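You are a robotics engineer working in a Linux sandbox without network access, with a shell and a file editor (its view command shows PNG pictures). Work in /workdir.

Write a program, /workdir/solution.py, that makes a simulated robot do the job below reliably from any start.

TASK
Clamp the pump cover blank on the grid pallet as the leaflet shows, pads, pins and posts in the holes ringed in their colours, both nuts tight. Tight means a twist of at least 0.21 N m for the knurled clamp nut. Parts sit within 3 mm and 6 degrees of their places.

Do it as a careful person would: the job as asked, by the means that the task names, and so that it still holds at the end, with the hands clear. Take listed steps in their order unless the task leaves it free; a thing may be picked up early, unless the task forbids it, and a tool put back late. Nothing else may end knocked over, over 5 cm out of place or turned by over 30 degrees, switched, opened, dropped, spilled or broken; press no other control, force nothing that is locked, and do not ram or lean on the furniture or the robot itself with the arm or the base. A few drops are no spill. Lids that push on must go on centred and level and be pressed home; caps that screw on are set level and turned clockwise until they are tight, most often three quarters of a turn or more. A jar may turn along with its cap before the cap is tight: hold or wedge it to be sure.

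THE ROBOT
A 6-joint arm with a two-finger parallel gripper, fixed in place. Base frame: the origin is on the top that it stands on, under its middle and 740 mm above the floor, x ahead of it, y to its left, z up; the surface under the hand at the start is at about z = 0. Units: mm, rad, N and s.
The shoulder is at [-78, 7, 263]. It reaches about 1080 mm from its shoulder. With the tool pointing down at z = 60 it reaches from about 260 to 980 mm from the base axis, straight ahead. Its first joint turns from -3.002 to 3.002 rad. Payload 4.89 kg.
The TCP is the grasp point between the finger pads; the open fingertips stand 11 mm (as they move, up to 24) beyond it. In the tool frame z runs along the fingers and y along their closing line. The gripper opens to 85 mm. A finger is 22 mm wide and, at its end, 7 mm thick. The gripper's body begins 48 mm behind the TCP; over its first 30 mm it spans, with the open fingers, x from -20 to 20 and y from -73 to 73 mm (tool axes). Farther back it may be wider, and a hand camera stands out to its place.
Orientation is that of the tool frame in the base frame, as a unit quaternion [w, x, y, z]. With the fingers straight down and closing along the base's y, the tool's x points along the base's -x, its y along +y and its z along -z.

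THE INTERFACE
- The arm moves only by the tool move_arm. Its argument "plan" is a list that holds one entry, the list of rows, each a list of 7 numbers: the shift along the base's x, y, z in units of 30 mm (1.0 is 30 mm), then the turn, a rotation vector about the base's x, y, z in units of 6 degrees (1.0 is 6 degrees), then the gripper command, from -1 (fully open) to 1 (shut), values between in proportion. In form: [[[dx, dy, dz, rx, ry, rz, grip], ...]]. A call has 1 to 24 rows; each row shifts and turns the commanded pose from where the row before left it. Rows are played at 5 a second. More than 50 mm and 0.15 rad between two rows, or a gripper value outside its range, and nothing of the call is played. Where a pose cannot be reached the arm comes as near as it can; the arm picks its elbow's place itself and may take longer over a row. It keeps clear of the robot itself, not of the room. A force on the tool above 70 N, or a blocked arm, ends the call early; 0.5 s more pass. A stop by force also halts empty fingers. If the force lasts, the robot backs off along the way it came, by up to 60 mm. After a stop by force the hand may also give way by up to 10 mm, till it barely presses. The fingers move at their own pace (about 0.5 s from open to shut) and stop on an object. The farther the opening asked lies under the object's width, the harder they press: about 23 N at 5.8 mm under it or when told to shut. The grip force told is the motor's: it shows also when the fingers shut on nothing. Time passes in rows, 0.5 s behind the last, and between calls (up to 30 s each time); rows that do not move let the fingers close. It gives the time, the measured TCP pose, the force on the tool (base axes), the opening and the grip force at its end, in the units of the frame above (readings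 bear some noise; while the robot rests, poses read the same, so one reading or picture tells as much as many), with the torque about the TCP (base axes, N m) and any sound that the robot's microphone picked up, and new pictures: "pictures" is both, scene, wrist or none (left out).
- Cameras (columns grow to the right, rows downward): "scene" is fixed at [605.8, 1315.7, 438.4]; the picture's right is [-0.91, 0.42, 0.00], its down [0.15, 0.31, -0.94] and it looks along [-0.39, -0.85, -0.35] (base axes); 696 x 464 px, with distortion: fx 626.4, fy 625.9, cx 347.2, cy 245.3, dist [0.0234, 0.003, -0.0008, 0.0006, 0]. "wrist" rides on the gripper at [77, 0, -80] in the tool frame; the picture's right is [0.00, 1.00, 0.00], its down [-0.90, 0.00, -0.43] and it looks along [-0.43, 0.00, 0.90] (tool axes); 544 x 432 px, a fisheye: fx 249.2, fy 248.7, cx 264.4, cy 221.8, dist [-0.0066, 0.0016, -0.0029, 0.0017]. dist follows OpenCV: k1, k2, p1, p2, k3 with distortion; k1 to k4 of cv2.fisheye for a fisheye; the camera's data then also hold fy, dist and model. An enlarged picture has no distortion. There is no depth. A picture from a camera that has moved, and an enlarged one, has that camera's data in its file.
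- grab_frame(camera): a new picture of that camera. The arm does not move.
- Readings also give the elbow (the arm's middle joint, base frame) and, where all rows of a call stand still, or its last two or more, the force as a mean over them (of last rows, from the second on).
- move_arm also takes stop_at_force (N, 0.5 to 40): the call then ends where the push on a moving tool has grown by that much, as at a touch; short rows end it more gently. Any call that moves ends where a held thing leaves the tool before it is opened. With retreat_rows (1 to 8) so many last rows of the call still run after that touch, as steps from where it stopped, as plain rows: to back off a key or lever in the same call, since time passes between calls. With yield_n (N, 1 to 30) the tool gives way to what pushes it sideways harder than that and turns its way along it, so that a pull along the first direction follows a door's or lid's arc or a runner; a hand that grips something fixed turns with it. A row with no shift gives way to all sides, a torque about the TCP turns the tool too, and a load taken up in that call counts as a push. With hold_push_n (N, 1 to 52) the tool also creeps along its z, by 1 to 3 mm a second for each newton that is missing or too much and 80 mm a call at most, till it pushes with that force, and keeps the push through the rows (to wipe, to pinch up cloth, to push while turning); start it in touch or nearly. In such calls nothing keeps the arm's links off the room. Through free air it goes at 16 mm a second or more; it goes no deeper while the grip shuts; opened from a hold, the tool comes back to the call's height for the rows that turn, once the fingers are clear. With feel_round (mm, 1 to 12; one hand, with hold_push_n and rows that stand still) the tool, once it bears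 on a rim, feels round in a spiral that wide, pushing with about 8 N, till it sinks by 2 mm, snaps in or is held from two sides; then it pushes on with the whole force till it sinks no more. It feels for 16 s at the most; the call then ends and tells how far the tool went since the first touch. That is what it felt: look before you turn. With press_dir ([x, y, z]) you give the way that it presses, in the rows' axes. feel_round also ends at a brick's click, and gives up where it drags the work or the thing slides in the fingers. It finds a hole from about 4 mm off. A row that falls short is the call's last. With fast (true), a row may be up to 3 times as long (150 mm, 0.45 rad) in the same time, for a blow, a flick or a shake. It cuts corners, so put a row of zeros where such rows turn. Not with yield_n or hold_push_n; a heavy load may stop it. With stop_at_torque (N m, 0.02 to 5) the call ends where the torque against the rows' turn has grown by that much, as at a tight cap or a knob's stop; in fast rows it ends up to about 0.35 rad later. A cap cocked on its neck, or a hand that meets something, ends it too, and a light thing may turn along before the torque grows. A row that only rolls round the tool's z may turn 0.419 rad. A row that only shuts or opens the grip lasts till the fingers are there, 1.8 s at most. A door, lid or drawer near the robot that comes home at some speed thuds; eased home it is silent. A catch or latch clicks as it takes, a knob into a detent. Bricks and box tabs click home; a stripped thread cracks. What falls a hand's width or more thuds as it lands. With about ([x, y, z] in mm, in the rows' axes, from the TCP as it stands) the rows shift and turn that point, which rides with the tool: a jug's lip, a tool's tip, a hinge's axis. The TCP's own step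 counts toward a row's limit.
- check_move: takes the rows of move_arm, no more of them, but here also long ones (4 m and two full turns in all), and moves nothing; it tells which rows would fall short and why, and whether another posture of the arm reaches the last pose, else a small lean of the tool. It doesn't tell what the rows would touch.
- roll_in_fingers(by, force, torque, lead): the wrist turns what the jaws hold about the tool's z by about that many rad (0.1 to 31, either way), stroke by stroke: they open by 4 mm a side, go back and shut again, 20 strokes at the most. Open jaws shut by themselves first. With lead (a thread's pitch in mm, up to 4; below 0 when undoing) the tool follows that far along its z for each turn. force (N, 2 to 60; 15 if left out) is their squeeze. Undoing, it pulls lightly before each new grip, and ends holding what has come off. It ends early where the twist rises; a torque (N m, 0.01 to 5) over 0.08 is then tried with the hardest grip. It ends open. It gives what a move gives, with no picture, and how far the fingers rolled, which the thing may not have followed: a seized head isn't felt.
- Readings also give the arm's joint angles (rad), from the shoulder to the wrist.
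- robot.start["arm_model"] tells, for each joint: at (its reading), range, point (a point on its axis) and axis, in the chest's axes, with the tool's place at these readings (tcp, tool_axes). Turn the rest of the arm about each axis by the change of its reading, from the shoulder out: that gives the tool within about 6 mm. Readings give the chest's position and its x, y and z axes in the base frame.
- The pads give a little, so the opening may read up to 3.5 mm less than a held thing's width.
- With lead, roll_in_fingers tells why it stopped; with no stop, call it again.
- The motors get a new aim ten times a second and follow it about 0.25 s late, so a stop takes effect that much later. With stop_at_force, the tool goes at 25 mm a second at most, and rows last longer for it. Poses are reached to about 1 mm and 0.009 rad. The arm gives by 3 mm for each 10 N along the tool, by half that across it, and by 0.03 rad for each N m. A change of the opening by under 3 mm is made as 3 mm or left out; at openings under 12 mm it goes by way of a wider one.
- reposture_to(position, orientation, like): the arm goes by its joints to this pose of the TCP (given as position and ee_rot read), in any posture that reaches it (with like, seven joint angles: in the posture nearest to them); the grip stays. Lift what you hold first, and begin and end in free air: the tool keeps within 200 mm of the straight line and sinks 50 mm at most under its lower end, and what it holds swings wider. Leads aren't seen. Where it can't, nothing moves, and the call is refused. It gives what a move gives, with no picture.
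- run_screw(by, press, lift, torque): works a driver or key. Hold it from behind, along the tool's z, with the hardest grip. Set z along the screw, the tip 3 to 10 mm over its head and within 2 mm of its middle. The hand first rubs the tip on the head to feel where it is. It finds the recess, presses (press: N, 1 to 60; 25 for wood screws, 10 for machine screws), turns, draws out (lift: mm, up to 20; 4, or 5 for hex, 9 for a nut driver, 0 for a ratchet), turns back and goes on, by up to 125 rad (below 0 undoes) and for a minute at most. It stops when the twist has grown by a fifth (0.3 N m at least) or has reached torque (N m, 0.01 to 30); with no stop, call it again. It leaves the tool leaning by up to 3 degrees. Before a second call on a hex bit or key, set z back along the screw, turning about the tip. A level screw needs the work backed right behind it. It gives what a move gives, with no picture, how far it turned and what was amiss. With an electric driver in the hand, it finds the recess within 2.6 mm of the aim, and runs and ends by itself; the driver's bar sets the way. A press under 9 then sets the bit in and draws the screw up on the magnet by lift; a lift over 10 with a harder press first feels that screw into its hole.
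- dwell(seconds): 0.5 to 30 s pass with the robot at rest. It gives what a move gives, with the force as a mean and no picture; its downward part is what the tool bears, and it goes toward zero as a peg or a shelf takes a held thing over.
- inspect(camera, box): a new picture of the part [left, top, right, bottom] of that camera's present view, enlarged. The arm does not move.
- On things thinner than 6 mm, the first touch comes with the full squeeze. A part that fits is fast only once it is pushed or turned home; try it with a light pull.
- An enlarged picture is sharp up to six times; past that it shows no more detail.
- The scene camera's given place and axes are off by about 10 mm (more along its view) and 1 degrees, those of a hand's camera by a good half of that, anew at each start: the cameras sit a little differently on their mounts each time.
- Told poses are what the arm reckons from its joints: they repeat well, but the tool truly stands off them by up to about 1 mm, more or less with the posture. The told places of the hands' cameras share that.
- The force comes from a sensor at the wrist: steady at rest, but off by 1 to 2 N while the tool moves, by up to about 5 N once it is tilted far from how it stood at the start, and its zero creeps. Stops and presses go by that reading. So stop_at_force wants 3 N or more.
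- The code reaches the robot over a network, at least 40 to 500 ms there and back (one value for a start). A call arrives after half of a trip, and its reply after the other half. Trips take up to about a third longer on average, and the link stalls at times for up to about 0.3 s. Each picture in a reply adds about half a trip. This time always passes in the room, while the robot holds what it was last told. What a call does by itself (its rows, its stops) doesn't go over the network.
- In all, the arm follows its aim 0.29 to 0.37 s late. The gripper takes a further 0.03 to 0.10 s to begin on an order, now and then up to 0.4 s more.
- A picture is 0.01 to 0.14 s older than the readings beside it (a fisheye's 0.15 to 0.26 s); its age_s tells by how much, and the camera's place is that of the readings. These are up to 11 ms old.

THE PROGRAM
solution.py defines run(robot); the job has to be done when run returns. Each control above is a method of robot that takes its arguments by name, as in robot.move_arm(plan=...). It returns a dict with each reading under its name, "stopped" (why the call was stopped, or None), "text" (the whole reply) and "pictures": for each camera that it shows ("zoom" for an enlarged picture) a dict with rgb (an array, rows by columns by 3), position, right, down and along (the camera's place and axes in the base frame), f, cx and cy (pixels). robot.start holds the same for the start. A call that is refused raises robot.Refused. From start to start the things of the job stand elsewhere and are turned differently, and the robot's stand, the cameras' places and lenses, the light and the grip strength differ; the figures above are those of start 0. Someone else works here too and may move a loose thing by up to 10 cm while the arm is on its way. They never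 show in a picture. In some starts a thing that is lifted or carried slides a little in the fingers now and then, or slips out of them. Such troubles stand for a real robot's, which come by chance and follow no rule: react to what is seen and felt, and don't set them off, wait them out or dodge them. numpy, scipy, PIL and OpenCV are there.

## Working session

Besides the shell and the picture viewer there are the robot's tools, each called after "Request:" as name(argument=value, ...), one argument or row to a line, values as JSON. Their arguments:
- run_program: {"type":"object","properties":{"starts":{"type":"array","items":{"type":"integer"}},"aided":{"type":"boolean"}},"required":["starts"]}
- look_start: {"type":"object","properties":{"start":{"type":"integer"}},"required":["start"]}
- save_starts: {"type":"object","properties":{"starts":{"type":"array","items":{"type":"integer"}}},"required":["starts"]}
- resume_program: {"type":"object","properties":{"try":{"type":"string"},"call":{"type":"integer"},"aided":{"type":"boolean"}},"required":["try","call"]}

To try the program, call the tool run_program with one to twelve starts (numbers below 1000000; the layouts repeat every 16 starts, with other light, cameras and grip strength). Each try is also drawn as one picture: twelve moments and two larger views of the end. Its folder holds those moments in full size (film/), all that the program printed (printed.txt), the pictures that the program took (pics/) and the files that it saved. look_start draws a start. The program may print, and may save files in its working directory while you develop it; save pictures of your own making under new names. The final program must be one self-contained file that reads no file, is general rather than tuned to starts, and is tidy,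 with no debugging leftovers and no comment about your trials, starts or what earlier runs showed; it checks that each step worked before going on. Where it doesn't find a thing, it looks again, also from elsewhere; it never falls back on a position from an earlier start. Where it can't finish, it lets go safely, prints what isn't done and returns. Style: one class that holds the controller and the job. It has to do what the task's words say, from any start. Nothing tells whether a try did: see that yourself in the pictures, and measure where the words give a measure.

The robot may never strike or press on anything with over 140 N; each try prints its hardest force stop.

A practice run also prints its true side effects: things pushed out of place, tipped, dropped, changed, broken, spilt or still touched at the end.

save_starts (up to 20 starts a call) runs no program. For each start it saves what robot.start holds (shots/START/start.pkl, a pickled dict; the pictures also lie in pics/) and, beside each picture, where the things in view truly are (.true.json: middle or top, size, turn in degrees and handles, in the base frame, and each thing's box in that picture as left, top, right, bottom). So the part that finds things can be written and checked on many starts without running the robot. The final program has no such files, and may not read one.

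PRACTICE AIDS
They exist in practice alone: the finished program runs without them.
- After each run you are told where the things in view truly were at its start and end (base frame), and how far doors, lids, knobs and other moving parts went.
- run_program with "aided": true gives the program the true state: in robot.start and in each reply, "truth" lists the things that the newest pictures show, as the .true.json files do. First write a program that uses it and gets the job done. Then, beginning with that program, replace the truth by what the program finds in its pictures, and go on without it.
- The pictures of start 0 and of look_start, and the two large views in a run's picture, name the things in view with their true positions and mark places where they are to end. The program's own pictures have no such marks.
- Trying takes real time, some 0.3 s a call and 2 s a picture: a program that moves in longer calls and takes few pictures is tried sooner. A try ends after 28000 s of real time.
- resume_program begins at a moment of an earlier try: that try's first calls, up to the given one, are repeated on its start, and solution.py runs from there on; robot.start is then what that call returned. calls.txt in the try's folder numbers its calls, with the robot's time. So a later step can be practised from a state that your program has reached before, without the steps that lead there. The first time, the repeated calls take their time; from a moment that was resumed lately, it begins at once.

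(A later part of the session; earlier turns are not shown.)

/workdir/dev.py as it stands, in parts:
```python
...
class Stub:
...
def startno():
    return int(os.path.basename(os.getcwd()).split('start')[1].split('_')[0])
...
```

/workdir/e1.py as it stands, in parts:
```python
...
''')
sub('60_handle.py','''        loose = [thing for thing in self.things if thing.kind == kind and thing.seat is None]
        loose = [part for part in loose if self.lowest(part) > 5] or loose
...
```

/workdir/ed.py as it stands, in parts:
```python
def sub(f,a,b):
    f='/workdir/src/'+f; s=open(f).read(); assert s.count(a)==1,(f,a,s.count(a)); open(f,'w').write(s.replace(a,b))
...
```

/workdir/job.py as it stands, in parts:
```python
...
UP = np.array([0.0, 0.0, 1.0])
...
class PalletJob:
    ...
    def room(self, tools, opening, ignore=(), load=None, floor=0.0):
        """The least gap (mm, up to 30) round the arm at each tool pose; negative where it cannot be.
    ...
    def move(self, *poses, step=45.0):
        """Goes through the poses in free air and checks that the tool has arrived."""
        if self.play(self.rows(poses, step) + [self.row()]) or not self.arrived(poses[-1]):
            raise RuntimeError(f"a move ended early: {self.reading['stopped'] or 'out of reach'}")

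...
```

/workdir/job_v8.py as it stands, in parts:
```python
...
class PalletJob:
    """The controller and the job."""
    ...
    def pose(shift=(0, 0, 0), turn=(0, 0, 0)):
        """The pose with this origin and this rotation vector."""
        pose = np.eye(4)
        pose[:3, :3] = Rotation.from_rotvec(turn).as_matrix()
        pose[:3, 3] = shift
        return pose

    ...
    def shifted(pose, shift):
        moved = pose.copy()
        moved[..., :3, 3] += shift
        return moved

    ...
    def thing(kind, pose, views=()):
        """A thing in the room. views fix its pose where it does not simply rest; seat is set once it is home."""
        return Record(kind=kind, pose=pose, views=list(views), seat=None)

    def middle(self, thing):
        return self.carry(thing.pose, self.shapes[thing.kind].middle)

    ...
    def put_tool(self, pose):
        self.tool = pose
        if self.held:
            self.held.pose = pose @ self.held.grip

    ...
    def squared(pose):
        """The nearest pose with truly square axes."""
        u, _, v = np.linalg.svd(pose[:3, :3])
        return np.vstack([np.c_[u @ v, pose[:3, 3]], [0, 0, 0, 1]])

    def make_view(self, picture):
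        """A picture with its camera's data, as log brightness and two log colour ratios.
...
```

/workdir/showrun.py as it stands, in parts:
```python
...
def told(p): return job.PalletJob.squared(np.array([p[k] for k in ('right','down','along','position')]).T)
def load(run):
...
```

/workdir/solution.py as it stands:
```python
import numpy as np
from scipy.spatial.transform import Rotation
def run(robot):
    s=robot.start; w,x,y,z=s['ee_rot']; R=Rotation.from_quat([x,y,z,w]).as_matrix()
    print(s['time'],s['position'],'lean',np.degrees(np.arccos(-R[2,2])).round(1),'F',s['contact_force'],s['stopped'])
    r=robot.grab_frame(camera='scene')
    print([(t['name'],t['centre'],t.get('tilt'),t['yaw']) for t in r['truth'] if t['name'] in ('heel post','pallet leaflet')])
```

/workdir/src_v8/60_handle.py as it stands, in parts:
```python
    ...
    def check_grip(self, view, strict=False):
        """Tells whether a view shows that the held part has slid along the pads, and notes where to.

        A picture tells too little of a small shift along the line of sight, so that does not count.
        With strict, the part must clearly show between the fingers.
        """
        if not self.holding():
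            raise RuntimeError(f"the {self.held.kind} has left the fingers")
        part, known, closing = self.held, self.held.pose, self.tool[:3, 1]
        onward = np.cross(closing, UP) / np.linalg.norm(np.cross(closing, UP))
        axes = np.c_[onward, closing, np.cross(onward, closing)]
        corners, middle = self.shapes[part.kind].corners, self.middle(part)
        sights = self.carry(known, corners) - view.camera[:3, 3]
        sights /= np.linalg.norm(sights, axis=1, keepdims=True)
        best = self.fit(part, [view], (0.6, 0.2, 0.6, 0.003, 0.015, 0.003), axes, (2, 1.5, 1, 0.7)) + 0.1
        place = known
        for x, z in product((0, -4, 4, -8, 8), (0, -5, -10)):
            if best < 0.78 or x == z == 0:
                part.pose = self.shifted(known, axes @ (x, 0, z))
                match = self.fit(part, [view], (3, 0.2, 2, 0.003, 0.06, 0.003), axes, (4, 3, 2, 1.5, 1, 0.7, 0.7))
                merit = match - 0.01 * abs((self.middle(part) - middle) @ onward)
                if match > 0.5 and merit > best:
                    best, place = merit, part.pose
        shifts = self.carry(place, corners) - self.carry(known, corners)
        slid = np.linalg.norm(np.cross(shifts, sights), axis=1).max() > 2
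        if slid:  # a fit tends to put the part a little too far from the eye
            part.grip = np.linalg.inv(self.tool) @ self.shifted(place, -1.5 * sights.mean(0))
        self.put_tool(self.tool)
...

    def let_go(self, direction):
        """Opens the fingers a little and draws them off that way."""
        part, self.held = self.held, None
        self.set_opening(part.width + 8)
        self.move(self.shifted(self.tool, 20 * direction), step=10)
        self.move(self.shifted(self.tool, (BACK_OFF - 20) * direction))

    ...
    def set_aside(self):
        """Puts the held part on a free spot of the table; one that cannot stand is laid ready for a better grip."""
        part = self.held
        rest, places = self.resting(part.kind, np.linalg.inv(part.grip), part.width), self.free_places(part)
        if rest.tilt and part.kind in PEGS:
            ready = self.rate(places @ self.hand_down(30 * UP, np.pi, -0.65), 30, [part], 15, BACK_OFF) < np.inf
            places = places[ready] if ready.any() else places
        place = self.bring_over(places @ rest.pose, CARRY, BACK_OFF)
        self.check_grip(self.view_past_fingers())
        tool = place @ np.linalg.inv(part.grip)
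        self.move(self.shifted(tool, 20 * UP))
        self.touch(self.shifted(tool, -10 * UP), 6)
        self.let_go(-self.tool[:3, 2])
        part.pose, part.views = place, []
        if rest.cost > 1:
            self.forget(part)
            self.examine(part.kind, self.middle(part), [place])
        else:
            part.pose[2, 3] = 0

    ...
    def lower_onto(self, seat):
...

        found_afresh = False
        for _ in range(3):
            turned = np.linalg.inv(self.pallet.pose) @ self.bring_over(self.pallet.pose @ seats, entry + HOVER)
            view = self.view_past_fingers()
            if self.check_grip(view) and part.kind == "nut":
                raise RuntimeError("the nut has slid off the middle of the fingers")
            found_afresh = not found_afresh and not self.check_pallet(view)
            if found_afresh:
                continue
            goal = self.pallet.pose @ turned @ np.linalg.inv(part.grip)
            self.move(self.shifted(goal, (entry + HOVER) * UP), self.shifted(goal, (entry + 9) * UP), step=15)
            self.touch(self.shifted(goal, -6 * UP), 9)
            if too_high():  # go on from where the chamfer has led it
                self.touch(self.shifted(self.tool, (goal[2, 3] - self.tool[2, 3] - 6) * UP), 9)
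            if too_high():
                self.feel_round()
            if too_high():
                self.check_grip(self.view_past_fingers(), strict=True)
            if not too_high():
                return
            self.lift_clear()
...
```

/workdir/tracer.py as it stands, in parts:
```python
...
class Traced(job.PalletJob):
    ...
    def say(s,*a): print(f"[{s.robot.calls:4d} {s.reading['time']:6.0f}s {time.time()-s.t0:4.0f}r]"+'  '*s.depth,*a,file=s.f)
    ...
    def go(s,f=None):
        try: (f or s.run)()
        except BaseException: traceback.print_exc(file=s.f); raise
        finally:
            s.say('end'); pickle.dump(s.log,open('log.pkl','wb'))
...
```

```bash
cd /workdir && cp job_v8.py solution.py
grep -l "check_grip" t_*.py | xargs ls -t | head -5; f=$(grep -l "check_grip" t_*.py | grep -v t_u9 | xargs ls -t | head -1); echo "== $f"; cat $f; ls -t *.pkl | head
```

```text
t_u9.py
t_cg.py
== t_cg.py
import sys; from dev import *
from itertools import product
np.set_printoptions(precision=1,suppress=True,linewidth=200)
D=pickle.load(open('held.pkl','rb'))
j=job.PalletJob(Stub(0))
def setup(r):
    e=r['e']; j.held=None; j.mounts=[r['mount']]*300; j.measured=e.get('measured',e['tool']); j.tool=e['tool']; j.reading=dict(width=e['opening']); j.camera_fix=e['fix']; j.joint_errors=e.get('dq',np.zeros(6))
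    v=j.make_view(e['pic']); j.things=[j.thing(k,p) for k,p,_,_ in e['things']]
    for t,x in zip(j.things,e['things']):
        if t.kind=='pallet': j.pallet=t
        if x[3]: j.held=t; t.grip=np.linalg.inv(j.tool)@t.pose; t.width=e['opening']
    return v
def axes():
    c=j.tool[:3,1]; on=np.cross(c,UP); on/=np.linalg.norm(on); return np.c_[on,c,np.cross(on,c)]
def err(r): return (j.middle(j.held)-r['truth']['centre'])@axes()
if __name__=='__main__':
    for n,r in enumerate(D):
        v=setup(r); p=j.held; known=p.pose; e0=err(r)
        m=j.fit(p,[v],(0.6,0.2,0.6,0.003,0.015,0.003),axes(),(2,1.5,1,0.7)); p.pose=known
        s=j.check_grip(v); r['m']=m
        if s or m<0.6 or np.linalg.norm(e0)>2.8: print(n,r['run'],r['i'],r['kind'],'m%.2f'%m,'SLID' if s else '    ',e0,err(r),'tilt',r['truth']['tilt'],round(np.degrees(np.arccos(known[2,2].clip(-1,1)))),round(np.degrees(np.arccos(p.pose[2,2].clip(-1,1)))))
    for k in job.PARTS: print(k,len([1 for r in D if r['kind']==k]),np.percentile([r['m'] for r in D if r['kind']==k],[0,2,10,50]).round(2).tolist())
seated.pkl
hyps.pkl
held.pkl
cand.pkl
cal5.pkl
feat.pkl
cal.pkl
layouts.pkl
bound.pkl
```

```bash
cd /workdir && cat > t_h1.py <<'EOF'
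"""gather held-part views with truth from the later traced runs"""
from showrun import *
import glob
D=[]
for f in sorted(glob.glob('runs/0*/log.pkl')):
    run=f.split('/')[1]
    if int(run[:3])<24: continue
    try: log=pickle.load(open(f,'rb'))
    except Exception: continue
    if not log or 'measured' not in log[0]: continue
    mount=job.PalletJob.squared(np.mean([np.linalg.inv(e['measured'])@told(e['pic']) for e in log],0))
    for i,e in enumerate(log):
        h=[x for x in e['things'] if x[3]]
        if not h or not e['truth'] or e['opening']<5: continue
        T=[t for t in e['truth'] if NAMES.get(t['name'])==h[0][0] and np.linalg.norm(t['centre']-e['tool'][:3,3])<50 and t['centre'][2]>15]
        if not T: continue
        t=min(T,key=lambda t:np.linalg.norm(t['centre']-e['tool'][:3,3]))
        e=dict(e); e['pic']=dict(e['pic']); e['pic']['rgb']=cv2.imencode('.png',e['pic']['rgb'])[1]; e['truth']=None
        D.append(dict(run=run,i=i,e=e,mount=mount,kind=h[0][0],truth=t))
pickle.dump(D,open('held2.pkl','wb')); print(len(D),{k:sum(r['kind']==k for r in D) for k in job.PARTS})
EOF
python3 t_h1.py; cat > t_h2.py <<'EOF'
import sys; from dev import *
import job_v8
from itertools import product
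np.set_printoptions(precision=1,suppress=True,linewidth=200)
D=pickle.load(open('held2.pkl','rb'))
J=[job_v8.PalletJob(Stub(0)),job.PalletJob(Stub(0))]
def setup(j,r):
    e=r['e']; j.held=None; j.mounts=[r['mount']]*300; j.measured=e['measured']; j.tool=e['tool']; j.reading=dict(width=e['opening']); j.camera_fix=e['fix']; j.joint_errors=e.get('dq',np.zeros(6))
    v=j.make_view({**e['pic'],'rgb':cv2.imdecode(e['pic']['rgb'],1)}); j.things=[j.thing(k,p) for k,p,_,_ in e['things']]
    for t,x in zip(j.things,e['things']):
        if t.kind=='pallet': j.pallet=t
        if x[3]: j.held=t; t.grip=np.linalg.inv(j.tool)@t.pose; t.width=e['opening']
    return v
def errs(j,r): return round(float(np.linalg.norm(j.middle(j.held)-r['truth']['centre'])),1),round(float(np.degrees(np.arccos(j.held.pose[2,2].clip(-1,1))))-r['truth']['tilt'])
if __name__=='__main__':
    mode,part=sys.argv[1],int(sys.argv[2]); out=[]
    for n,r in list(enumerate(D))[part::2 if mode=='real' else 12]:
        res=[]; a=np.random.default_rng(n).choice([-1,1])*np.random.default_rng(n+1).uniform(0.15,0.5)
        for j in J:
            v=setup(j,r)
            if mode!='real': j.held.grip=j.pose(turn=(0,a,0))@j.held.grip; j.put_tool(j.tool)
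            e0=errs(j,r); s=j.check_grip(v); res.append((bool(s),*errs(j,r)))
        out.append((n,r['run'],r['i'],r['kind'],e0,*res))
    pickle.dump(out,open(f'h2_{mode}{part}.pkl','wb'))
EOF
cat > e4.py <<'EOF'
from ed import *
sub('60_handle.py','''        for x, z in product((0, -4, 4, -8, 8), (0, -5, -10)):
            if best < 0.78 or x == z == 0:
                part.pose = self.shifted(known, axes @ (x, 0, z))
''','''        starts = [self.shifted(known, axes @ (x, 0, z)) for x, z in product((0, -4, 4, -8, 8), (0, -5, -10))]
        starts += [self.tool @ self.pose(turn=(0, turn, 0)) @ part.grip for turn in (0.2, -0.2, 0.35, -0.35, 0.5, -0.5)]
        for start in starts:
            if best < 0.78 or start is starts[0]:
                part.pose = start
''')
EOF
python3 e4.py && ./build.sh
cat > t_h3.py <<'EOF'
import pickle,glob,numpy as np
R=sum((pickle.load(open(f,'rb')) for f in glob.glob('h2_real*.pkl')),[])
print('real',len(R))
for r in sorted(R):
    if r[5]!=r[6]: print(r)
S=sum((pickle.load(open(f,'rb')) for f in glob.glob('h2_synth*.pkl')),[])
for k in 'pad pin post blank arm washer nut'.split():
    s=[r for r in S if r[3]==k]; print(k,len(s),[sum(abs(r[c][2])<=5 and r[c][1]<4 for r in s) for c in (5,6)])
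EOF
export OMP_NUM_THREADS=1; time (timeout 420 python3 t_h2.py real 0 & timeout 420 python3 t_h2.py real 1; wait); time (timeout 140 python3 t_h2.py synth 0 & timeout 140 python3 t_h2.py synth 1; wait); python3 t_h3.py
```

```text
604 {'pad': 136, 'pin': 85, 'blank': 39, 'post': 88, 'arm': 103, 'washer': 64, 'nut': 89}
1770 job.py
real 604
pad 22 [4, 20]
pin 17 [0, 17]
post 18 [0, 16]
blank 2 [0, 2]
arm 14 [1, 10]
washer 12 [1, 10]
nut 17 [2, 16]
real	1m39.631s
user	3m5.806s
sys	0m0.404s

real	1m32.143s
user	3m0.745s
sys	0m0.324s
```

```bash
cd /workdir && cat > e5.py <<'EOF'
from ed import *
sub('60_handle.py','''    def let_go(self, direction):''','''    def cramped(self, tool):
        """Whether the arm has no room just over a tool pose, as may be once the part has turned in the fingers."""
        return self.room(self.shifted(tool, 15 * UP)[None], self.held.width + 8)[0] < -1

    def let_go(self, direction):''')
sub('60_handle.py','''        tool = place @ np.linalg.inv(part.grip)
        self.move(self.shifted(tool, 20 * UP))
''','''        tool = place @ np.linalg.inv(part.grip)
        if self.cramped(tool):
            raise RuntimeError(f"the {part.kind} has turned too far in the fingers")
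        self.move(self.shifted(tool, 20 * UP))
''')
sub('60_handle.py','''            if found_afresh:
                continue
            goal = self.pallet.pose @ turned @ np.linalg.inv(part.grip)
''','''            goal = self.pallet.pose @ turned @ np.linalg.inv(part.grip)
            if found_afresh or self.cramped(goal):
                continue
''')
sub('60_handle.py','''has slid along the pads, and notes where to.''','''has slid or turned between the pads, and notes how.''')
EOF
python3 e5.py && ./build.sh && awk 'length>120' job.py; python3 t_u9.py | head -4; cat > solution.py <<'EOF'
import sys; sys.path.insert(0,'/workdir')
from tracer import *
class T(Traced):
    quick=False
    def pick(s,kind,seat):
        r=super().pick(kind,seat)
        if s.rng.random()<0.6 and kind not in s.done:
            s.done.append(kind) if kind in('nut','blank') else None
            a=s.rng.choice([-1,1])*s.rng.uniform(0.15,0.4 if kind in job.PEGS else 0.25)
            s.held.grip=s.pose(turn=(0,a,0))@s.held.grip; s.put_tool(s.tool); s.say('TWIST',kind,round(np.degrees(a)))
        return r
    def cramped(s,tool):
        r=super().cramped(tool)
        if r: s.say('CRAMPED')
        return r
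def run(robot):
    t=T(robot); t.rng=np.random.default_rng(startno()); t.done=[]; t.go()
EOF
```

```text
1776 job.py
[ 4.001e+02 -2.247e+02 -3.000e-01]
266 0 True turn 25.7 shift [ 0.2  1.2 11.6] m 0.62 lean 29.0 room [-4.1 10.9]
266 1 False turn 25.7 shift [ 0.2  1.2 11.6] m 0.62 lean 29.0 room [-4.1 10.9]
266 2 False turn 25.7 shift [ 0.2  1.2 11.6] m 0.62 lean 29.0 room [-4.1 10.9]
```

Request:
run_program(
  starts=[6012,6008,6002,6013],
  aided=true,
)

```text
start 6012: the program ran to its end; ended at 1074 s after 431 calls; force stops 0; side effects: none; picture: runs/054_start6012/film.png
truly, at the start (base frame, mm): rest pad middle [486.0, -101.0, 16.0], turned -134.0 degrees; rest pad middle [532.0, -309.0, 16.0], turned 58.0 degrees; rest pad middle [710.0, -367.0, 16.0], turned 18.0 degrees; locating pin middle [568.0, -380.0, 24.0], turned -115.0 degrees; locating pin middle [613.0, -118.0, 24.0], turned 163.0 degrees; heel post middle [549.0, -228.0, 13.0], turned -42.0 degrees; heel post middle [665.0, -384.0, 26.0], turned 13.0 degrees; pump cover blank middle [195.0, -220.0, 17.0], turned -169.0 degrees; clamp arm middle [101.0, -401.0, 8.0], turned 178.0 degrees; thick washer middle [321.0, -354.0, 5.0], turned 134.0 degrees; clamp arm middle [75.0, -239.0, 8.0], turned 167.0 degrees; thick washer middle [470.0, -354.0, 5.0], turned -118.0 degrees; knurled clamp nut middle [228.0, -380.0, 7.0], turned 169.0 degrees; knurled clamp nut middle [390.0, -324.0, 7.0], turned 147.0 degrees; pallet leaflet middle [375.0, -520.0, 133.0], turned 180.0 degrees; grid pallet middle [400.0, -222.0, 42.0], turned 180.0 degrees
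truly, at the end (base frame, mm): rest pad middle [435.0, -189.0, 22.0], turned -104.0 degrees; rest pad middle [435.0, -259.0, 22.0], turned 57.0 degrees; rest pad middle [365.0, -224.0, 22.0], turned -57.0 degrees; locating pin middle [365.0, -189.0, 30.0], turned -166.0 degrees; heel post middle [295.0, -223.0, 32.0], turned -98.0 degrees; heel post middle [504.0, -224.0, 32.0], turned 28.0 degrees; pump cover blank middle [399.0, -224.0, 55.0], turned 179.0 degrees; clamp arm middle [475.0, -224.0, 58.0], turned 0.0 degrees; thick washer middle [470.0, -224.0, 71.0], turned 149.0 degrees; clamp arm middle [324.0, -223.0, 58.0], turned 180.0 degrees; thick washer middle [330.0, -224.0, 71.0], turned -118.0 degrees; knurled clamp nut middle [330.0, -223.0, 83.0], turned 26.0 degrees; knurled clamp nut middle [470.0, -224.0, 83.0], turned 9.0 degrees; grid pallet middle [400.0, -221.0, 42.0], turned 180.0 degrees; pallet leaflet middle [375.0, -520.0, 133.0], turned 180.0 degrees; pin holder middle [660.0, -250.0, 9.0], turned 180.0 degrees
Setback with the nut: the nut has slid off the middle of the fingers.
The blank is clamped and both nuts are tight.

start 6008: the program ran to its end; ended at 1145 s after 426 calls; force stops 0; side effects: none; picture: runs/054_start6008/film.png
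truly, at the start (base frame, mm): rest pad middle [404.0, 337.0, 16.0], turned 3.0 degrees; rest pad middle [565.0, 332.0, 10.0], turned 45.0 degrees; rest pad middle [440.0, -11.0, 16.0], turned -107.0 degrees; locating pin middle [668.0, 175.0, 24.0], turned -119.0 degrees; locating pin middle [330.0, 259.0, 24.0], turned -118.0 degrees; heel post middle [615.0, 151.0, 26.0], turned 35.0 degrees; heel post middle [549.0, 8.0, 26.0], turned -109.0 degrees; pump cover blank middle [247.0, -44.0, 17.0], turned -150.0 degrees; clamp arm middle [415.0, -80.0, 8.0], turned -49.0 degrees; thick washer middle [380.0, -129.0, 5.0], turned -94.0 degrees; clamp arm middle [196.0, -173.0, 8.0], turned -14.0 degrees; thick washer middle [334.0, -245.0, 5.0], turned -45.0 degrees; knurled clamp nut middle [279.0, 178.0, 7.0], turned 49.0 degrees; knurled clamp nut middle [327.0, -185.0, 7.0], turned -157.0 degrees; grid pallet middle [440.0, 126.0, 42.0], turned -135.0 degrees; pallet leaflet middle [646.0, -81.0, 133.0], turned -135.0 degrees
truly, at the end (base frame, mm): rest pad middle [442.0, 174.0, 22.0], turned -42.0 degrees; rest pad middle [417.0, 99.0, 22.0], turned -116.0 degrees; locating pin middle [391.0, 124.0, 30.0], turned -60.0 degrees; heel post middle [516.0, 198.0, 32.0], turned 79.0 degrees; heel post middle [367.0, 50.0, 32.0], turned -109.0 degrees; pump cover blank middle [440.0, 124.0, 55.0], turned -135.0 degrees; clamp arm middle [496.0, 178.0, 58.0], turned 45.0 degrees; thick washer middle [491.0, 173.0, 71.0], turned -50.0 degrees; clamp arm middle [387.0, 70.0, 58.0], turned -135.0 degrees; thick washer middle [392.0, 75.0, 71.0], turned 14.0 degrees; knurled clamp nut middle [392.0, 75.0, 83.0], turned -109.0 degrees; knurled clamp nut middle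 [491.0, 173.0, 83.0], turned 112.0 degrees; grid pallet middle [439.0, 126.0, 42.0], turned -135.0 degrees; pallet leaflet middle [646.0, -81.0, 133.0], turned -135.0 degrees; pin holder middle [650.0, 307.0, 9.0], turned -133.0 degrees
Setback with the nut: the nut has slid off the middle of the fingers.
The blank is clamped and both nuts are tight.

start 6002: the program ran to its end; ended at 1181 s after 484 calls; force stops 0; side effects: none; picture: runs/054_start6002/film.png
truly, at the start (base frame, mm): rest pad middle [460.0, -61.0, 16.0], turned -27.0 degrees; rest pad middle [725.0, -31.0, 16.0], turned 10.0 degrees; rest pad middle [654.0, -299.0, 16.0], turned -55.0 degrees; locating pin middle [514.0, -268.0, 24.0], turned 97.0 degrees; locating pin middle [598.0, -258.0, 24.0], turned -98.0 degrees; heel post middle [757.0, -273.0, 9.0], turned -13.0 degrees; heel post middle [806.0, -72.0, 26.0], turned 84.0 degrees; pump cover blank middle [270.0, -90.0, 17.0], turned -145.0 degrees; clamp arm middle [304.0, -316.0, 8.0], turned -159.0 degrees; thick washer middle [147.0, -437.0, 5.0], turned -24.0 degrees; clamp arm middle [166.0, -122.0, 8.0], turned -85.0 degrees; thick washer middle [294.0, -231.0, 5.0], turned -166.0 degrees; knurled clamp nut middle [552.0, -316.0, 7.0], turned -69.0 degrees; knurled clamp nut middle [195.0, -271.0, 7.0], turned 156.0 degrees; grid pallet middle [500.0, -172.0, 42.0], turned 180.0 degrees; pin holder middle [793.0, -210.0, 9.0], turned 162.0 degrees
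truly, at the end (base frame, mm): rest pad middle [535.0, -140.0, 22.0], turned 5.0 degrees; locating pin middle [500.0, -210.0, 30.0], turned 97.0 degrees; locating pin middle [465.0, -140.0, 30.0], turned -22.0 degrees; heel post middle [395.0, -175.0, 32.0], turned 69.0 degrees; heel post middle [605.0, -175.0, 32.0], turned 84.0 degrees; pump cover blank middle [501.0, -175.0, 55.0], turned 180.0 degrees; clamp arm middle [576.0, -175.0, 58.0], turned 0.0 degrees; thick washer middle [430.0, -175.0, 71.0], turned 20.0 degrees; clamp arm middle [424.0, -174.0, 58.0], turned -180.0 degrees; thick washer middle [570.0, -175.0, 71.0], turned -136.0 degrees; knurled clamp nut middle [570.0, -174.0, 83.0], turned 147.0 degrees; knurled clamp nut middle [430.0, -175.0, 83.0], turned 39.0 degrees; grid pallet middle [500.0, -172.0, 42.0], turned -180.0 degrees; pallet leaflet middle [543.0, -476.0, 133.0], turned 178.0 degrees
Setback with the arm: the arm does not go home.
Setback with the nut: the nut has slid off the middle of the fingers.
The blank is clamped and both nuts are tight.

start 6013: the program ran to its end; ended at 1132 s after 396 calls; force stops 0; side effects: none; picture: runs/054_start6013/film.png
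truly, at the start (base frame, mm): rest pad middle [584.0, -69.0, 16.0], turned 12.0 degrees; rest pad middle [832.0, -269.0, 16.0], turned 61.0 degrees; rest pad middle [661.0, -352.0, 16.0], turned 147.0 degrees; locating pin middle [454.0, -126.0, 24.0], turned 132.0 degrees; locating pin middle [403.0, -387.0, 24.0], turned -69.0 degrees; heel post middle [576.0, -359.0, 26.0], turned 113.0 degrees; heel post middle [754.0, -334.0, 26.0], turned -29.0 degrees; pump cover blank middle [196.0, -178.0, 17.0], turned -147.0 degrees; clamp arm middle [83.0, -263.0, 8.0], turned -124.0 degrees; thick washer middle [373.0, -338.0, 5.0], turned 7.0 degrees; clamp arm middle [-52.0, -277.0, 8.0], turned -177.0 degrees; thick washer middle [220.0, -427.0, 5.0], turned 177.0 degrees; knurled clamp nut middle [492.0, -390.0, 7.0], turned -31.0 degrees; knurled clamp nut middle [203.0, -293.0, 7.0], turned -21.0 degrees; pallet leaflet middle [467.0, -528.0, 133.0], turned -179.0 degrees; grid pallet middle [400.0, -222.0, 42.0], turned 180.0 degrees
truly, at the end (base frame, mm): rest pad middle [435.0, -189.0, 22.0], turned 56.0 degrees; rest pad middle [435.0, -259.0, 22.0], turned 61.0 degrees; rest pad middle [365.0, -224.0, 22.0], turned 42.0 degrees; locating pin middle [365.0, -189.0, 30.0], turned -168.0 degrees; heel post middle [505.0, -225.0, 32.0], turned 142.0 degrees; heel post middle [295.0, -224.0, 32.0], turned -180.0 degrees; pump cover blank middle [400.0, -225.0, 55.0], turned 180.0 degrees; clamp arm middle [324.0, -224.0, 58.0], turned 180.0 degrees; thick washer middle [470.0, -225.0, 71.0], turned 35.0 degrees; clamp arm middle [476.0, -224.0, 58.0], turned 0.0 degrees; thick washer middle [330.0, -224.0, 71.0], turned -155.0 degrees; knurled clamp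 nut middle [470.0, -224.0, 83.0], turned -94.0 degrees; knurled clamp nut middle [330.0, -224.0, 83.0], turned -162.0 degrees; grid pallet middle [400.0, -221.0, 42.0], turned 180.0 degrees; pallet leaflet middle [467.0, -528.0, 133.0], turned -179.0 degrees; pin holder middle [660.0, -250.0, 9.0], turned 180.0 degrees
The blank is clamped and both nuts are tight.
```

```bash
cd /workdir && ls && cp job.py job_v9.py && cp -r src src_v9 && cp job.py solution.py && wc -l solution.py && python -c "import ast;ast.parse(open('solution.py').read())" && for s in 6002 6008 6012 6013; do echo == $s; grep -A3 "TWIST\|CRAMPED\|!!" runs/054_start$s/trace.txt | head -40; done
```

```text
__pycache__
bound.pkl
build.sh
cal.pkl
cal1.py
cal5.pkl
cand.pkl
dev.py
dev_solution.py
devlib.py
drop_solution.py
drop_solution2.py
e1.py
e2.py
e3.py
e4.py
e5.py
ed.py
feat.pkl
h2_real0.pkl
h2_real1.pkl
h2_synth0.pkl
h2_synth1.pkl
held.pkl
held2.pkl
hyps.pkl
job.py
job_v1.py
job_v2.py
job_v3.py
job_v4.py
job_v5.py
job_v6.py
job_v7.py
job_v8.py
kin.py
lay.png
layouts.pkl
m_scene0.png
m_scene1.png
m_wrist0.png
m_wrist1.png
meas.py
p1.py
p2.py
p3.py
p4.py
pics
prepall.py
probe_an.py
runs
seated.pkl
shots
showlog.py
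showrun.py
solution.py
src
src_v1
src_v2
src_v3
src_v4
src_v5
src_v6
src_v7
src_v8
start0
t.png
t2.png
t28.png
t3.py
t4.py
t46.png
t_50.py
t_62.py
t_as.py
t_aside.py
t_b.py
t_cal.py
t_cal2.py
t_cal3.py
t_cal4.py
t_cal5.py
t_cal6.py
t_cand.py
t_cg.py
t_cg2.py
t_cg3.py
t_dbg.py
t_dim.py
t_drag.py
t_err.py
t_ex.py
t_feat.py
t_feat2.py
t_feat3.py
t_grip.py
t_h1.py
t_h2.py
t_h3.py
t_hand.py
t_hit.py
t_hold.py
t_lf.py
t_loc.py
t_low.py
t_mem.py
t_nut.py
t_ov.py
t_pa.py
t_ph.py
t_pl.py
t_pl2.py
t_plan.py
t_scan.py
t_si.py
t_sl2.py
t_slide.py
t_survey.py
t_u1.py
t_u2.py
t_u3.py
t_u4.py
t_u5.py
t_u6.py
t_u7.py
t_u8.py
t_u9.py
t_under.py
t_v.py
t_w.py
t_w2.py
t_w3.py
t_w4.py
t_w5.py
tr.sh
tracer.py
u3_0.txt
u3_1.txt
under_solution.py
vis0.py
1776 solution.py
== 6002
[  99    193s  196r]   TWIST pad 17
[ 103    201s  206r]   SLID [-11.98  -0.15   2.46] [ -0.   -16.43   0.  ] err [ 0.05  0.89 -0.63] tilt 17
[ 103    201s  206r]   fit pallet pic27 m=0.72 moved [-0.15  0.06  0.  ] [0. 0. 0.] err [0.44 0.03 0.34] tilt 0
[ 105    207s  211r]   touch True left [-0.65  0.91  4.77] F [0.1, 0.5, 0.4] w 20.0 
--
[ 154    287s  273r]   TWIST pin -20
[ 157    292s  279r]   SLID [14.85 -0.03  1.78] [ 0.02 21.03  0.  ] err [ 0.24 -0.34  0.75] tilt 20
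[ 157    292s  279r]   fit pallet pic36 m=0.85 moved [-0.24  0.32 -0.  ] [ 0.   -0.    0.03] err [0.37 0.32 0.34] tilt 0
[ 159    298s  283r]   touch True left [-0.48 -0.39  6.47] F [0.1, -1.5, 0.6] w 16.0 e
--
[ 191    357s  335r]   TWIST post -12
[ 194    362s  341r]   SLID [ 9.2  -0.02  1.45] [-0.01 12.91 -0.  ] err [ 1.32  0.24 -0.86] tilt 12
[ 194    362s  342r]   fit pallet pic42 m=0.84 moved [ 0.15  0.04 -0.  ] [-0.    0.    0.01] err [0.82 0.25 0.33] tilt 0
[ 196    367s  346r]   touch True left [-0.48 -0.68  5.53] F [0.5, 0.2, 0.2] w 17.6 
--
[ 236    444s  410r]   TWIST post -17
[ 236    444s  410r]   set_aside
[ 239    448s  416r]     SLID [ 9.73 -0.1   9.42] [-0.01 16.61 -0.03] err [ 0.38  0.94 -0.45] tilt 73
[ 241    453s  420r]     touch True left [-0.37 -0.13  9.14] F [-0.7, 0.6, -1.6] w 17.6 e
--
[ 262    494s  454r]   TWIST post -20
[ 266    502s  469r]   SLID [11.48 -0.04 12.51] [-0.   19.92 -0.  ] err [ 1.6   1.63 -1.37] tilt 21
[ 266    502s  469r]   fit pallet pic55 m=0.72 moved [-0.29  0.11  0.  ] [ 0.    0.   -0.03] err [0.53 0.37 0.34] tilt 0
[ 268    508s  474r]   touch True left [-0.34 -0.18  4.6 ] F [-0.2, -0.4, -3.2] w 17.6 
--
[ 281    530s  491r]   TWIST arm 14
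[ 285    537s  501r]   SLID [-6.21  0.04  2.07] [  0.01 -15.04   0.01] err [ 1.24  0.25 -0.55] tilt 14
[ 285    537s  501r]   fit pallet pic58 m=0.88 moved [-0.01 -0.59 -0.01] [-0.    0.   -0.01] err [ 0.52 -0.22  0.33] tilt 0
[ 287    544s  507r]   touch True left [-0.16 -0.19  6.7 ] F [0.5, -0.2, -1.6] w 22.0 
--
[ 300    568s  523r]   TWIST arm 13
[ 303    573s  530r]   grip [0. 0. 0.] [0. 0. 0.] err [ 1.08  2.44 -0.51] tilt 13
[ 303    573s  530r]   fit pallet pic61 m=0.88 moved [0.05 0.46 0.  ] [-0.    0.    0.01] err [0.57 0.24 0.33] tilt 0
[ 305    578s  535r]   touch True left [-0.75 -0.79 40.66] F [-0.6, 0.2, -1.0] w 79.9 e
--
[ 327    616s  608r]   !! RuntimeError('the arm does not go home')
[ 327    616s  608r] recover arm 
[ 328    617s  608r]   set_aside
[ 331    622s  614r]     grip [0. 0. 0.] [0. 0. 0.] err [ 2.19  1.71 -0.24] tilt 13
--
== 6008
[  83    187s  193r]   TWIST pad 18
[  86    191s  199r]   SLID [-12.6    0.05   1.1 ] [  0.01 -16.98   0.  ] err [1.11 1.08 1.12] tilt 18
[  86    191s  199r]   fit pallet pic24 m=0.81 moved [-0.07  0.17  0.02] [0.   0.   0.03] err [0.1  0.63 0.39] tilt 0
[  88    196s  205r]   touch True left [ 0.41 -0.27  5.92] F [-0.2, -0.1, 1.1] w 20.0 
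--
[ 120    252s  250r]   TWIST pad -11
[ 124    259s  257r]   SLID [6.98 0.08 3.85] [-0.    8.83 -0.  ] err [-0.24  0.17 -0.06] tilt 10
[ 124    259s  257r]   fit pallet pic30 m=0.85 moved [-0.26 -0.39 -0.  ] [-0.    0.    0.01] err [-0.13  0.22  0.38] tilt 0
[ 126    264s  262r]   touch True left [ 0.13 -0.5   5.23] F [1.1, 0.5, 0.0] w 20.0 e
--
[ 157    316s  300r]   TWIST pin -22
[ 161    323s  308r]   SLID [15.8   0.02  2.31] [ 0.03 22.55  0.  ] err [0.68 0.88 0.99] tilt 22
[ 161    323s  308r]   fit pallet pic36 m=0.86 moved [-0.11  0.   -0.01] [ 0.   -0.   -0.03] err [-0.11  0.61  0.38] tilt 0
[ 163    329s  314r]   touch True left [-0.17 -0.85  6.44] F [0.3, 0.0, 0.4] w 15.7 
--
[ 195    386s  360r]   TWIST post 16
[ 198    389s  364r]   SLID [-13.37   0.11   3.04] [  0.   -14.65  -0.  ] err [ 1.53  1.81 -0.23] tilt 16
[ 198    389s  364r]   fit pallet pic42 m=0.83 moved [-0.18 -0.19  0.01] [ 0.   -0.   -0.01] err [0.03 0.36 0.39] tilt 0
[ 200    394s  369r]   touch True left [ 0.41 -0.07  5.13] F [0.0, 0.9, 0.6] w 17.6 
--
[ 231    446s  408r]   TWIST arm -10
[ 234    452s  416r]   SLID [ 4.81  0.14 -1.9 ] [0.02 8.8  0.  ] err [0.17 1.15 0.7 ] tilt 10
[ 234    452s  416r]   fit pallet pic48 m=0.89 moved [0.09 0.38 0.  ] [ 0.   -0.   -0.02] err [0.   0.63 0.39] tilt 0
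[ 236    459s  422r]   touch True left [ 0.4  -0.49  7.06] F [0.0, 0.4, -1.1] w 21.9 
--
[ 249    484s  439r]   TWIST arm 9
[ 249    484s  439r]   set_aside
[ 254    496s  453r]     SLID [-3.11  0.19 -1.06] [ 0.01 -6.38  0.04] err [0.51 0.18 2.35] tilt 9
[ 256    500s  456r]     touch True left [-0.46 -0.18 12.41] F [0.5, -0.2, 0.7] w 21.9 e
--
[ 307    599s  535r]   TWIST washer -10
[ 311    606s  547r]   SLID [ 5.67  0.13 -1.33] [ 0.   10.36 -0.  ] err [ 0.35 -0.05  1.7 ] tilt 10
[ 311    606s  547r]   fit pallet pic59 m=0.90 moved [ 0.08 -0.23  0.01] [-0.    0.   -0.02] err [0.1  0.08 0.41] tilt 0
[ 313    612s  554r]   touch True left [-0.08  0.09  7.09] F [-0.1, -0.3, 1.7] w 21.3 
--
[ 326    634s  569r]   TWIST nut -9
[ 330    641s  579r]   SLID [3.47 0.14 0.14] [ 0.    8.18 -0.  ] err [ 0.91  1.26 -0.37] tilt 9
[ 330    641s  579r]   !! RuntimeError('the nut has slid off the middle of the fingers')
[ 330    641s  579r] recover nut 
[ 331    643s  580r]   set_aside
== 6012
[ 143    282s  273r]   TWIST pad 15
[ 147    290s  282r]   SLID [-10.21  -0.04   2.13] [ -0.02 -13.51   0.  ] err [ 0.15 -0.88  0.28] tilt 15
[ 147    290s  282r]   fit pallet pic37 m=0.80 moved [0.07 0.1  0.  ] [-0.   -0.    0.01] err [ 0.33 -0.35  0.41] tilt 0
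[ 149    294s  287r]   touch True left [-0.22 -0.16  5.93] F [1.2, -0.7, -0.7] w 19.8 
--
[ 198    376s  353r]   TWIST blank -14
[ 201    381s  359r]   SLID [ 5.71  0.03 -1.95] [-0.    1.34  0.  ] err [ 0.2  -0.41  0.81] tilt 2
[ 201    381s  359r]   fit pallet pic46 m=0.83 moved [ 0.29 -0.3  -0.  ] [-0. -0. -0.] err [ 0.26 -0.56  0.42] tilt 0
[ 203    386s  364r]   touch True left [-0.54 -0.04  6.28] F [1.1, -0.1, -3.5] w 39.9 
--
[ 216    408s  381r]   TWIST post 15
[ 219    412s  388r]   SLID [-13.35   0.12   1.82] [ -0.   -15.21  -0.  ] err [ 1.04  0.32 -0.25] tilt 15
[ 219    412s  388r]   fit pallet pic49 m=0.81 moved [ 0.02  0.34 -0.  ] [0.   0.   0.01] err [ 0.28 -0.22  0.41] tilt 0
[ 221    418s  395r]   touch True left [0.19 0.23 6.24] F [1.6, 0.1, 1.1] w 17.9 
--
[ 235    446s  414r]   TWIST post -13
[ 240    460s  432r]   SLID [ 7.43 -0.16 -1.98] [ 0.02  5.38 -0.01] err [0.05 0.74 0.02] tilt 11
[ 240    460s  432r]   fit pallet pic52 m=0.64 moved [-0.09  0.05  0.02] [0. 0. 0.] err [ 0.19 -0.17  0.44] tilt 0
[ 242    464s  436r]   touch True left [ 0.58  0.39 17.73] F [0.9, 0.7, 2.1] w 17.9 e
--
[ 277    534s  501r]   TWIST arm 12
[ 277    534s  501r]   set_aside
[ 281    546s  513r]     SLID [-7.15 -0.08  7.98] [-0.02 -4.61  0.01] err [ 0.69 -2.24 -3.04] tilt 13
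[ 283    551s  517r]     touch True left [-0.73 -0.75  3.88] F [0.2, 0.5, 1.2] w 22.0 
--
[ 314    606s  559r]   TWIST washer 13
[ 317    611s  566r]   SLID [-4.19  0.05 -1.74] [ 0.  -9.9 -0. ] err [-1.53 -1.26  2.47] tilt 13
[ 317    611s  566r]   fit pallet pic63 m=0.90 moved [ 0.26 -0.04 -0.  ] [-0.    0.    0.01] err [ 0.11 -0.52  0.43] tilt 0
[ 319    616s  573r]   touch True left [-0.94 -0.11  8.2 ] F [-0.4, -0.5, 0.9] w 22.0 
--
[ 350    666s  623r]   TWIST nut -12
[ 353    670s  629r]   SLID [6.23 0.   0.34] [-0.01 14.53 -0.  ] err [-0.01 -0.18  0.55] tilt 12
[ 353    670s  629r]   !! RuntimeError('the nut has slid off the middle of the fingers')
[ 353    670s  629r] recover nut 
[ 354    672s  631r]   set_aside
[ 357    676s  636r]     grip [0. 0. 0.] [0. 0. 0.] err [ 0.06 -0.78  0.24] tilt 3
== 6013
[  75    178s  166r]   TWIST pad -21
[  79    188s  178r]   SLID [14.03 -0.03  3.56] [-0.01 20.23 -0.  ] err [-0.43 -0.54  0.48] tilt 21
[  79    188s  178r]   fit pallet pic21 m=0.75 moved [-0.19  0.15  0.01] [ 0.  0. -0.] err [-0.52 -0.44  0.29] tilt 0
[  81    194s  182r]   touch True left [0.47 0.44 5.61] F [-0.6, -0.2, -0.1] w 19.6 
--
[  94    219s  202r]   TWIST pad 9
[  97    223s  208r]   SLID [-6.3  -0.01  2.43] [-0.   -5.77  0.  ] err [-0.61  0.26 -1.43] tilt 9
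[  97    223s  208r]   fit pallet pic24 m=0.77 moved [-0.02 -0.    0.01] [ 0.   -0.    0.02] err [-0.54 -0.44  0.3 ] tilt 0
[  99    229s  214r]   touch True left [0.41 1.   4.54] F [-1.6, 0.5, 0.1] w 20.0 
--
[ 112    254s  230r]   TWIST pad -19
[ 116    262s  238r]   SLID [11.93  0.    2.92] [-0.01 17.3  -0.  ] err [ 0.22 -0.52  0.52] tilt 18
[ 116    262s  238r]   fit pallet pic27 m=0.89 moved [ 0.21 -0.04 -0.  ] [-0.    0.   -0.01] err [-0.33 -0.48  0.29] tilt 0
[ 118    268s  242r]   touch True left [0.35 0.07 5.79] F [-0.3, -0.4, 0.4] w 20.0 
--
[ 149    325s  285r]   TWIST pin -12
[ 152    330s  292r]   SLID [10.01  0.06  1.3 ] [ 0.02 13.54  0.  ] err [-0.63 -0.5   0.24] tilt 13
[ 152    330s  292r]   fit pallet pic33 m=0.84 moved [ 0.02 -0.04 -0.  ] [-0. -0.  0.] err [-0.34 -0.52  0.3 ] tilt 0
[ 154    336s  297r]   touch True left [-0.05 -0.36  6.23] F [-0.4, -0.8, 0.8] w 15.6 
--
[ 187    402s  352r]   TWIST post -9
[ 190    406s  358r]   SLID [10.14  0.02  1.45] [-0.02 12.73 -0.  ] err [-0.94  0.34 -0.02] tilt 9
[ 190    406s  358r]   fit pallet pic39 m=0.85 moved [0.43 0.04 0.  ] [-0. -0. -0.] err [-0.11 -0.48  0.3 ] tilt 0
[ 192    411s  363r]   touch True left [-0.07  0.73 17.47] F [-0.5, -0.7, 0.8] w 17.6 e
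--
[ 207    443s  390r]   TWIST post 16
[ 211    454s  401r]   SLID [-11.51  -0.     2.73] [  0.03 -14.67  -0.01] err [-0.93 -0.58 -0.74] tilt 16
[ 211    454s  401r]   fit pallet pic42 m=0.78 moved [-0.18 -0.28  0.  ] [ 0.    0.   -0.01] err [-0.29 -0.77  0.31] tilt 0
[ 213    460s  406r]   touch True left [1.18 0.5  6.24] F [-0.9, 0.4, -0.3] w 18.0 
--
[ 227    492s  429r]   TWIST arm 10
[ 227    492s  429r]   set_aside
[ 230    496s  435r]     SLID [-4.89  0.14  2.06] [-0.01 -2.73  0.03] err [-0.78 -0.2  -3.8 ] tilt 10
[ 232    501s  438r]     touch True left [ 0.53 -0.11  9.95] F [0.2, 0.7, -2.2] w 22.0 
--
[ 245    530s  456r]   TWIST arm -14
[ 249    541s  470r]   SLID [ 7.13  0.02 -2.09] [-0.   14.12  0.02] err [-0.64 -0.55  0.59] tilt 14
[ 249    541s  470r]   fit pallet pic47 m=0.84 moved [0.2 0.3 0. ] [-0.   -0.    0.02] err [-0.09 -0.47  0.31] tilt 0
[ 251    548s  477r]   touch True left [-0.01  0.42  6.65] F [-0.5, -0.2, -1.9] w 22.0 
--
```

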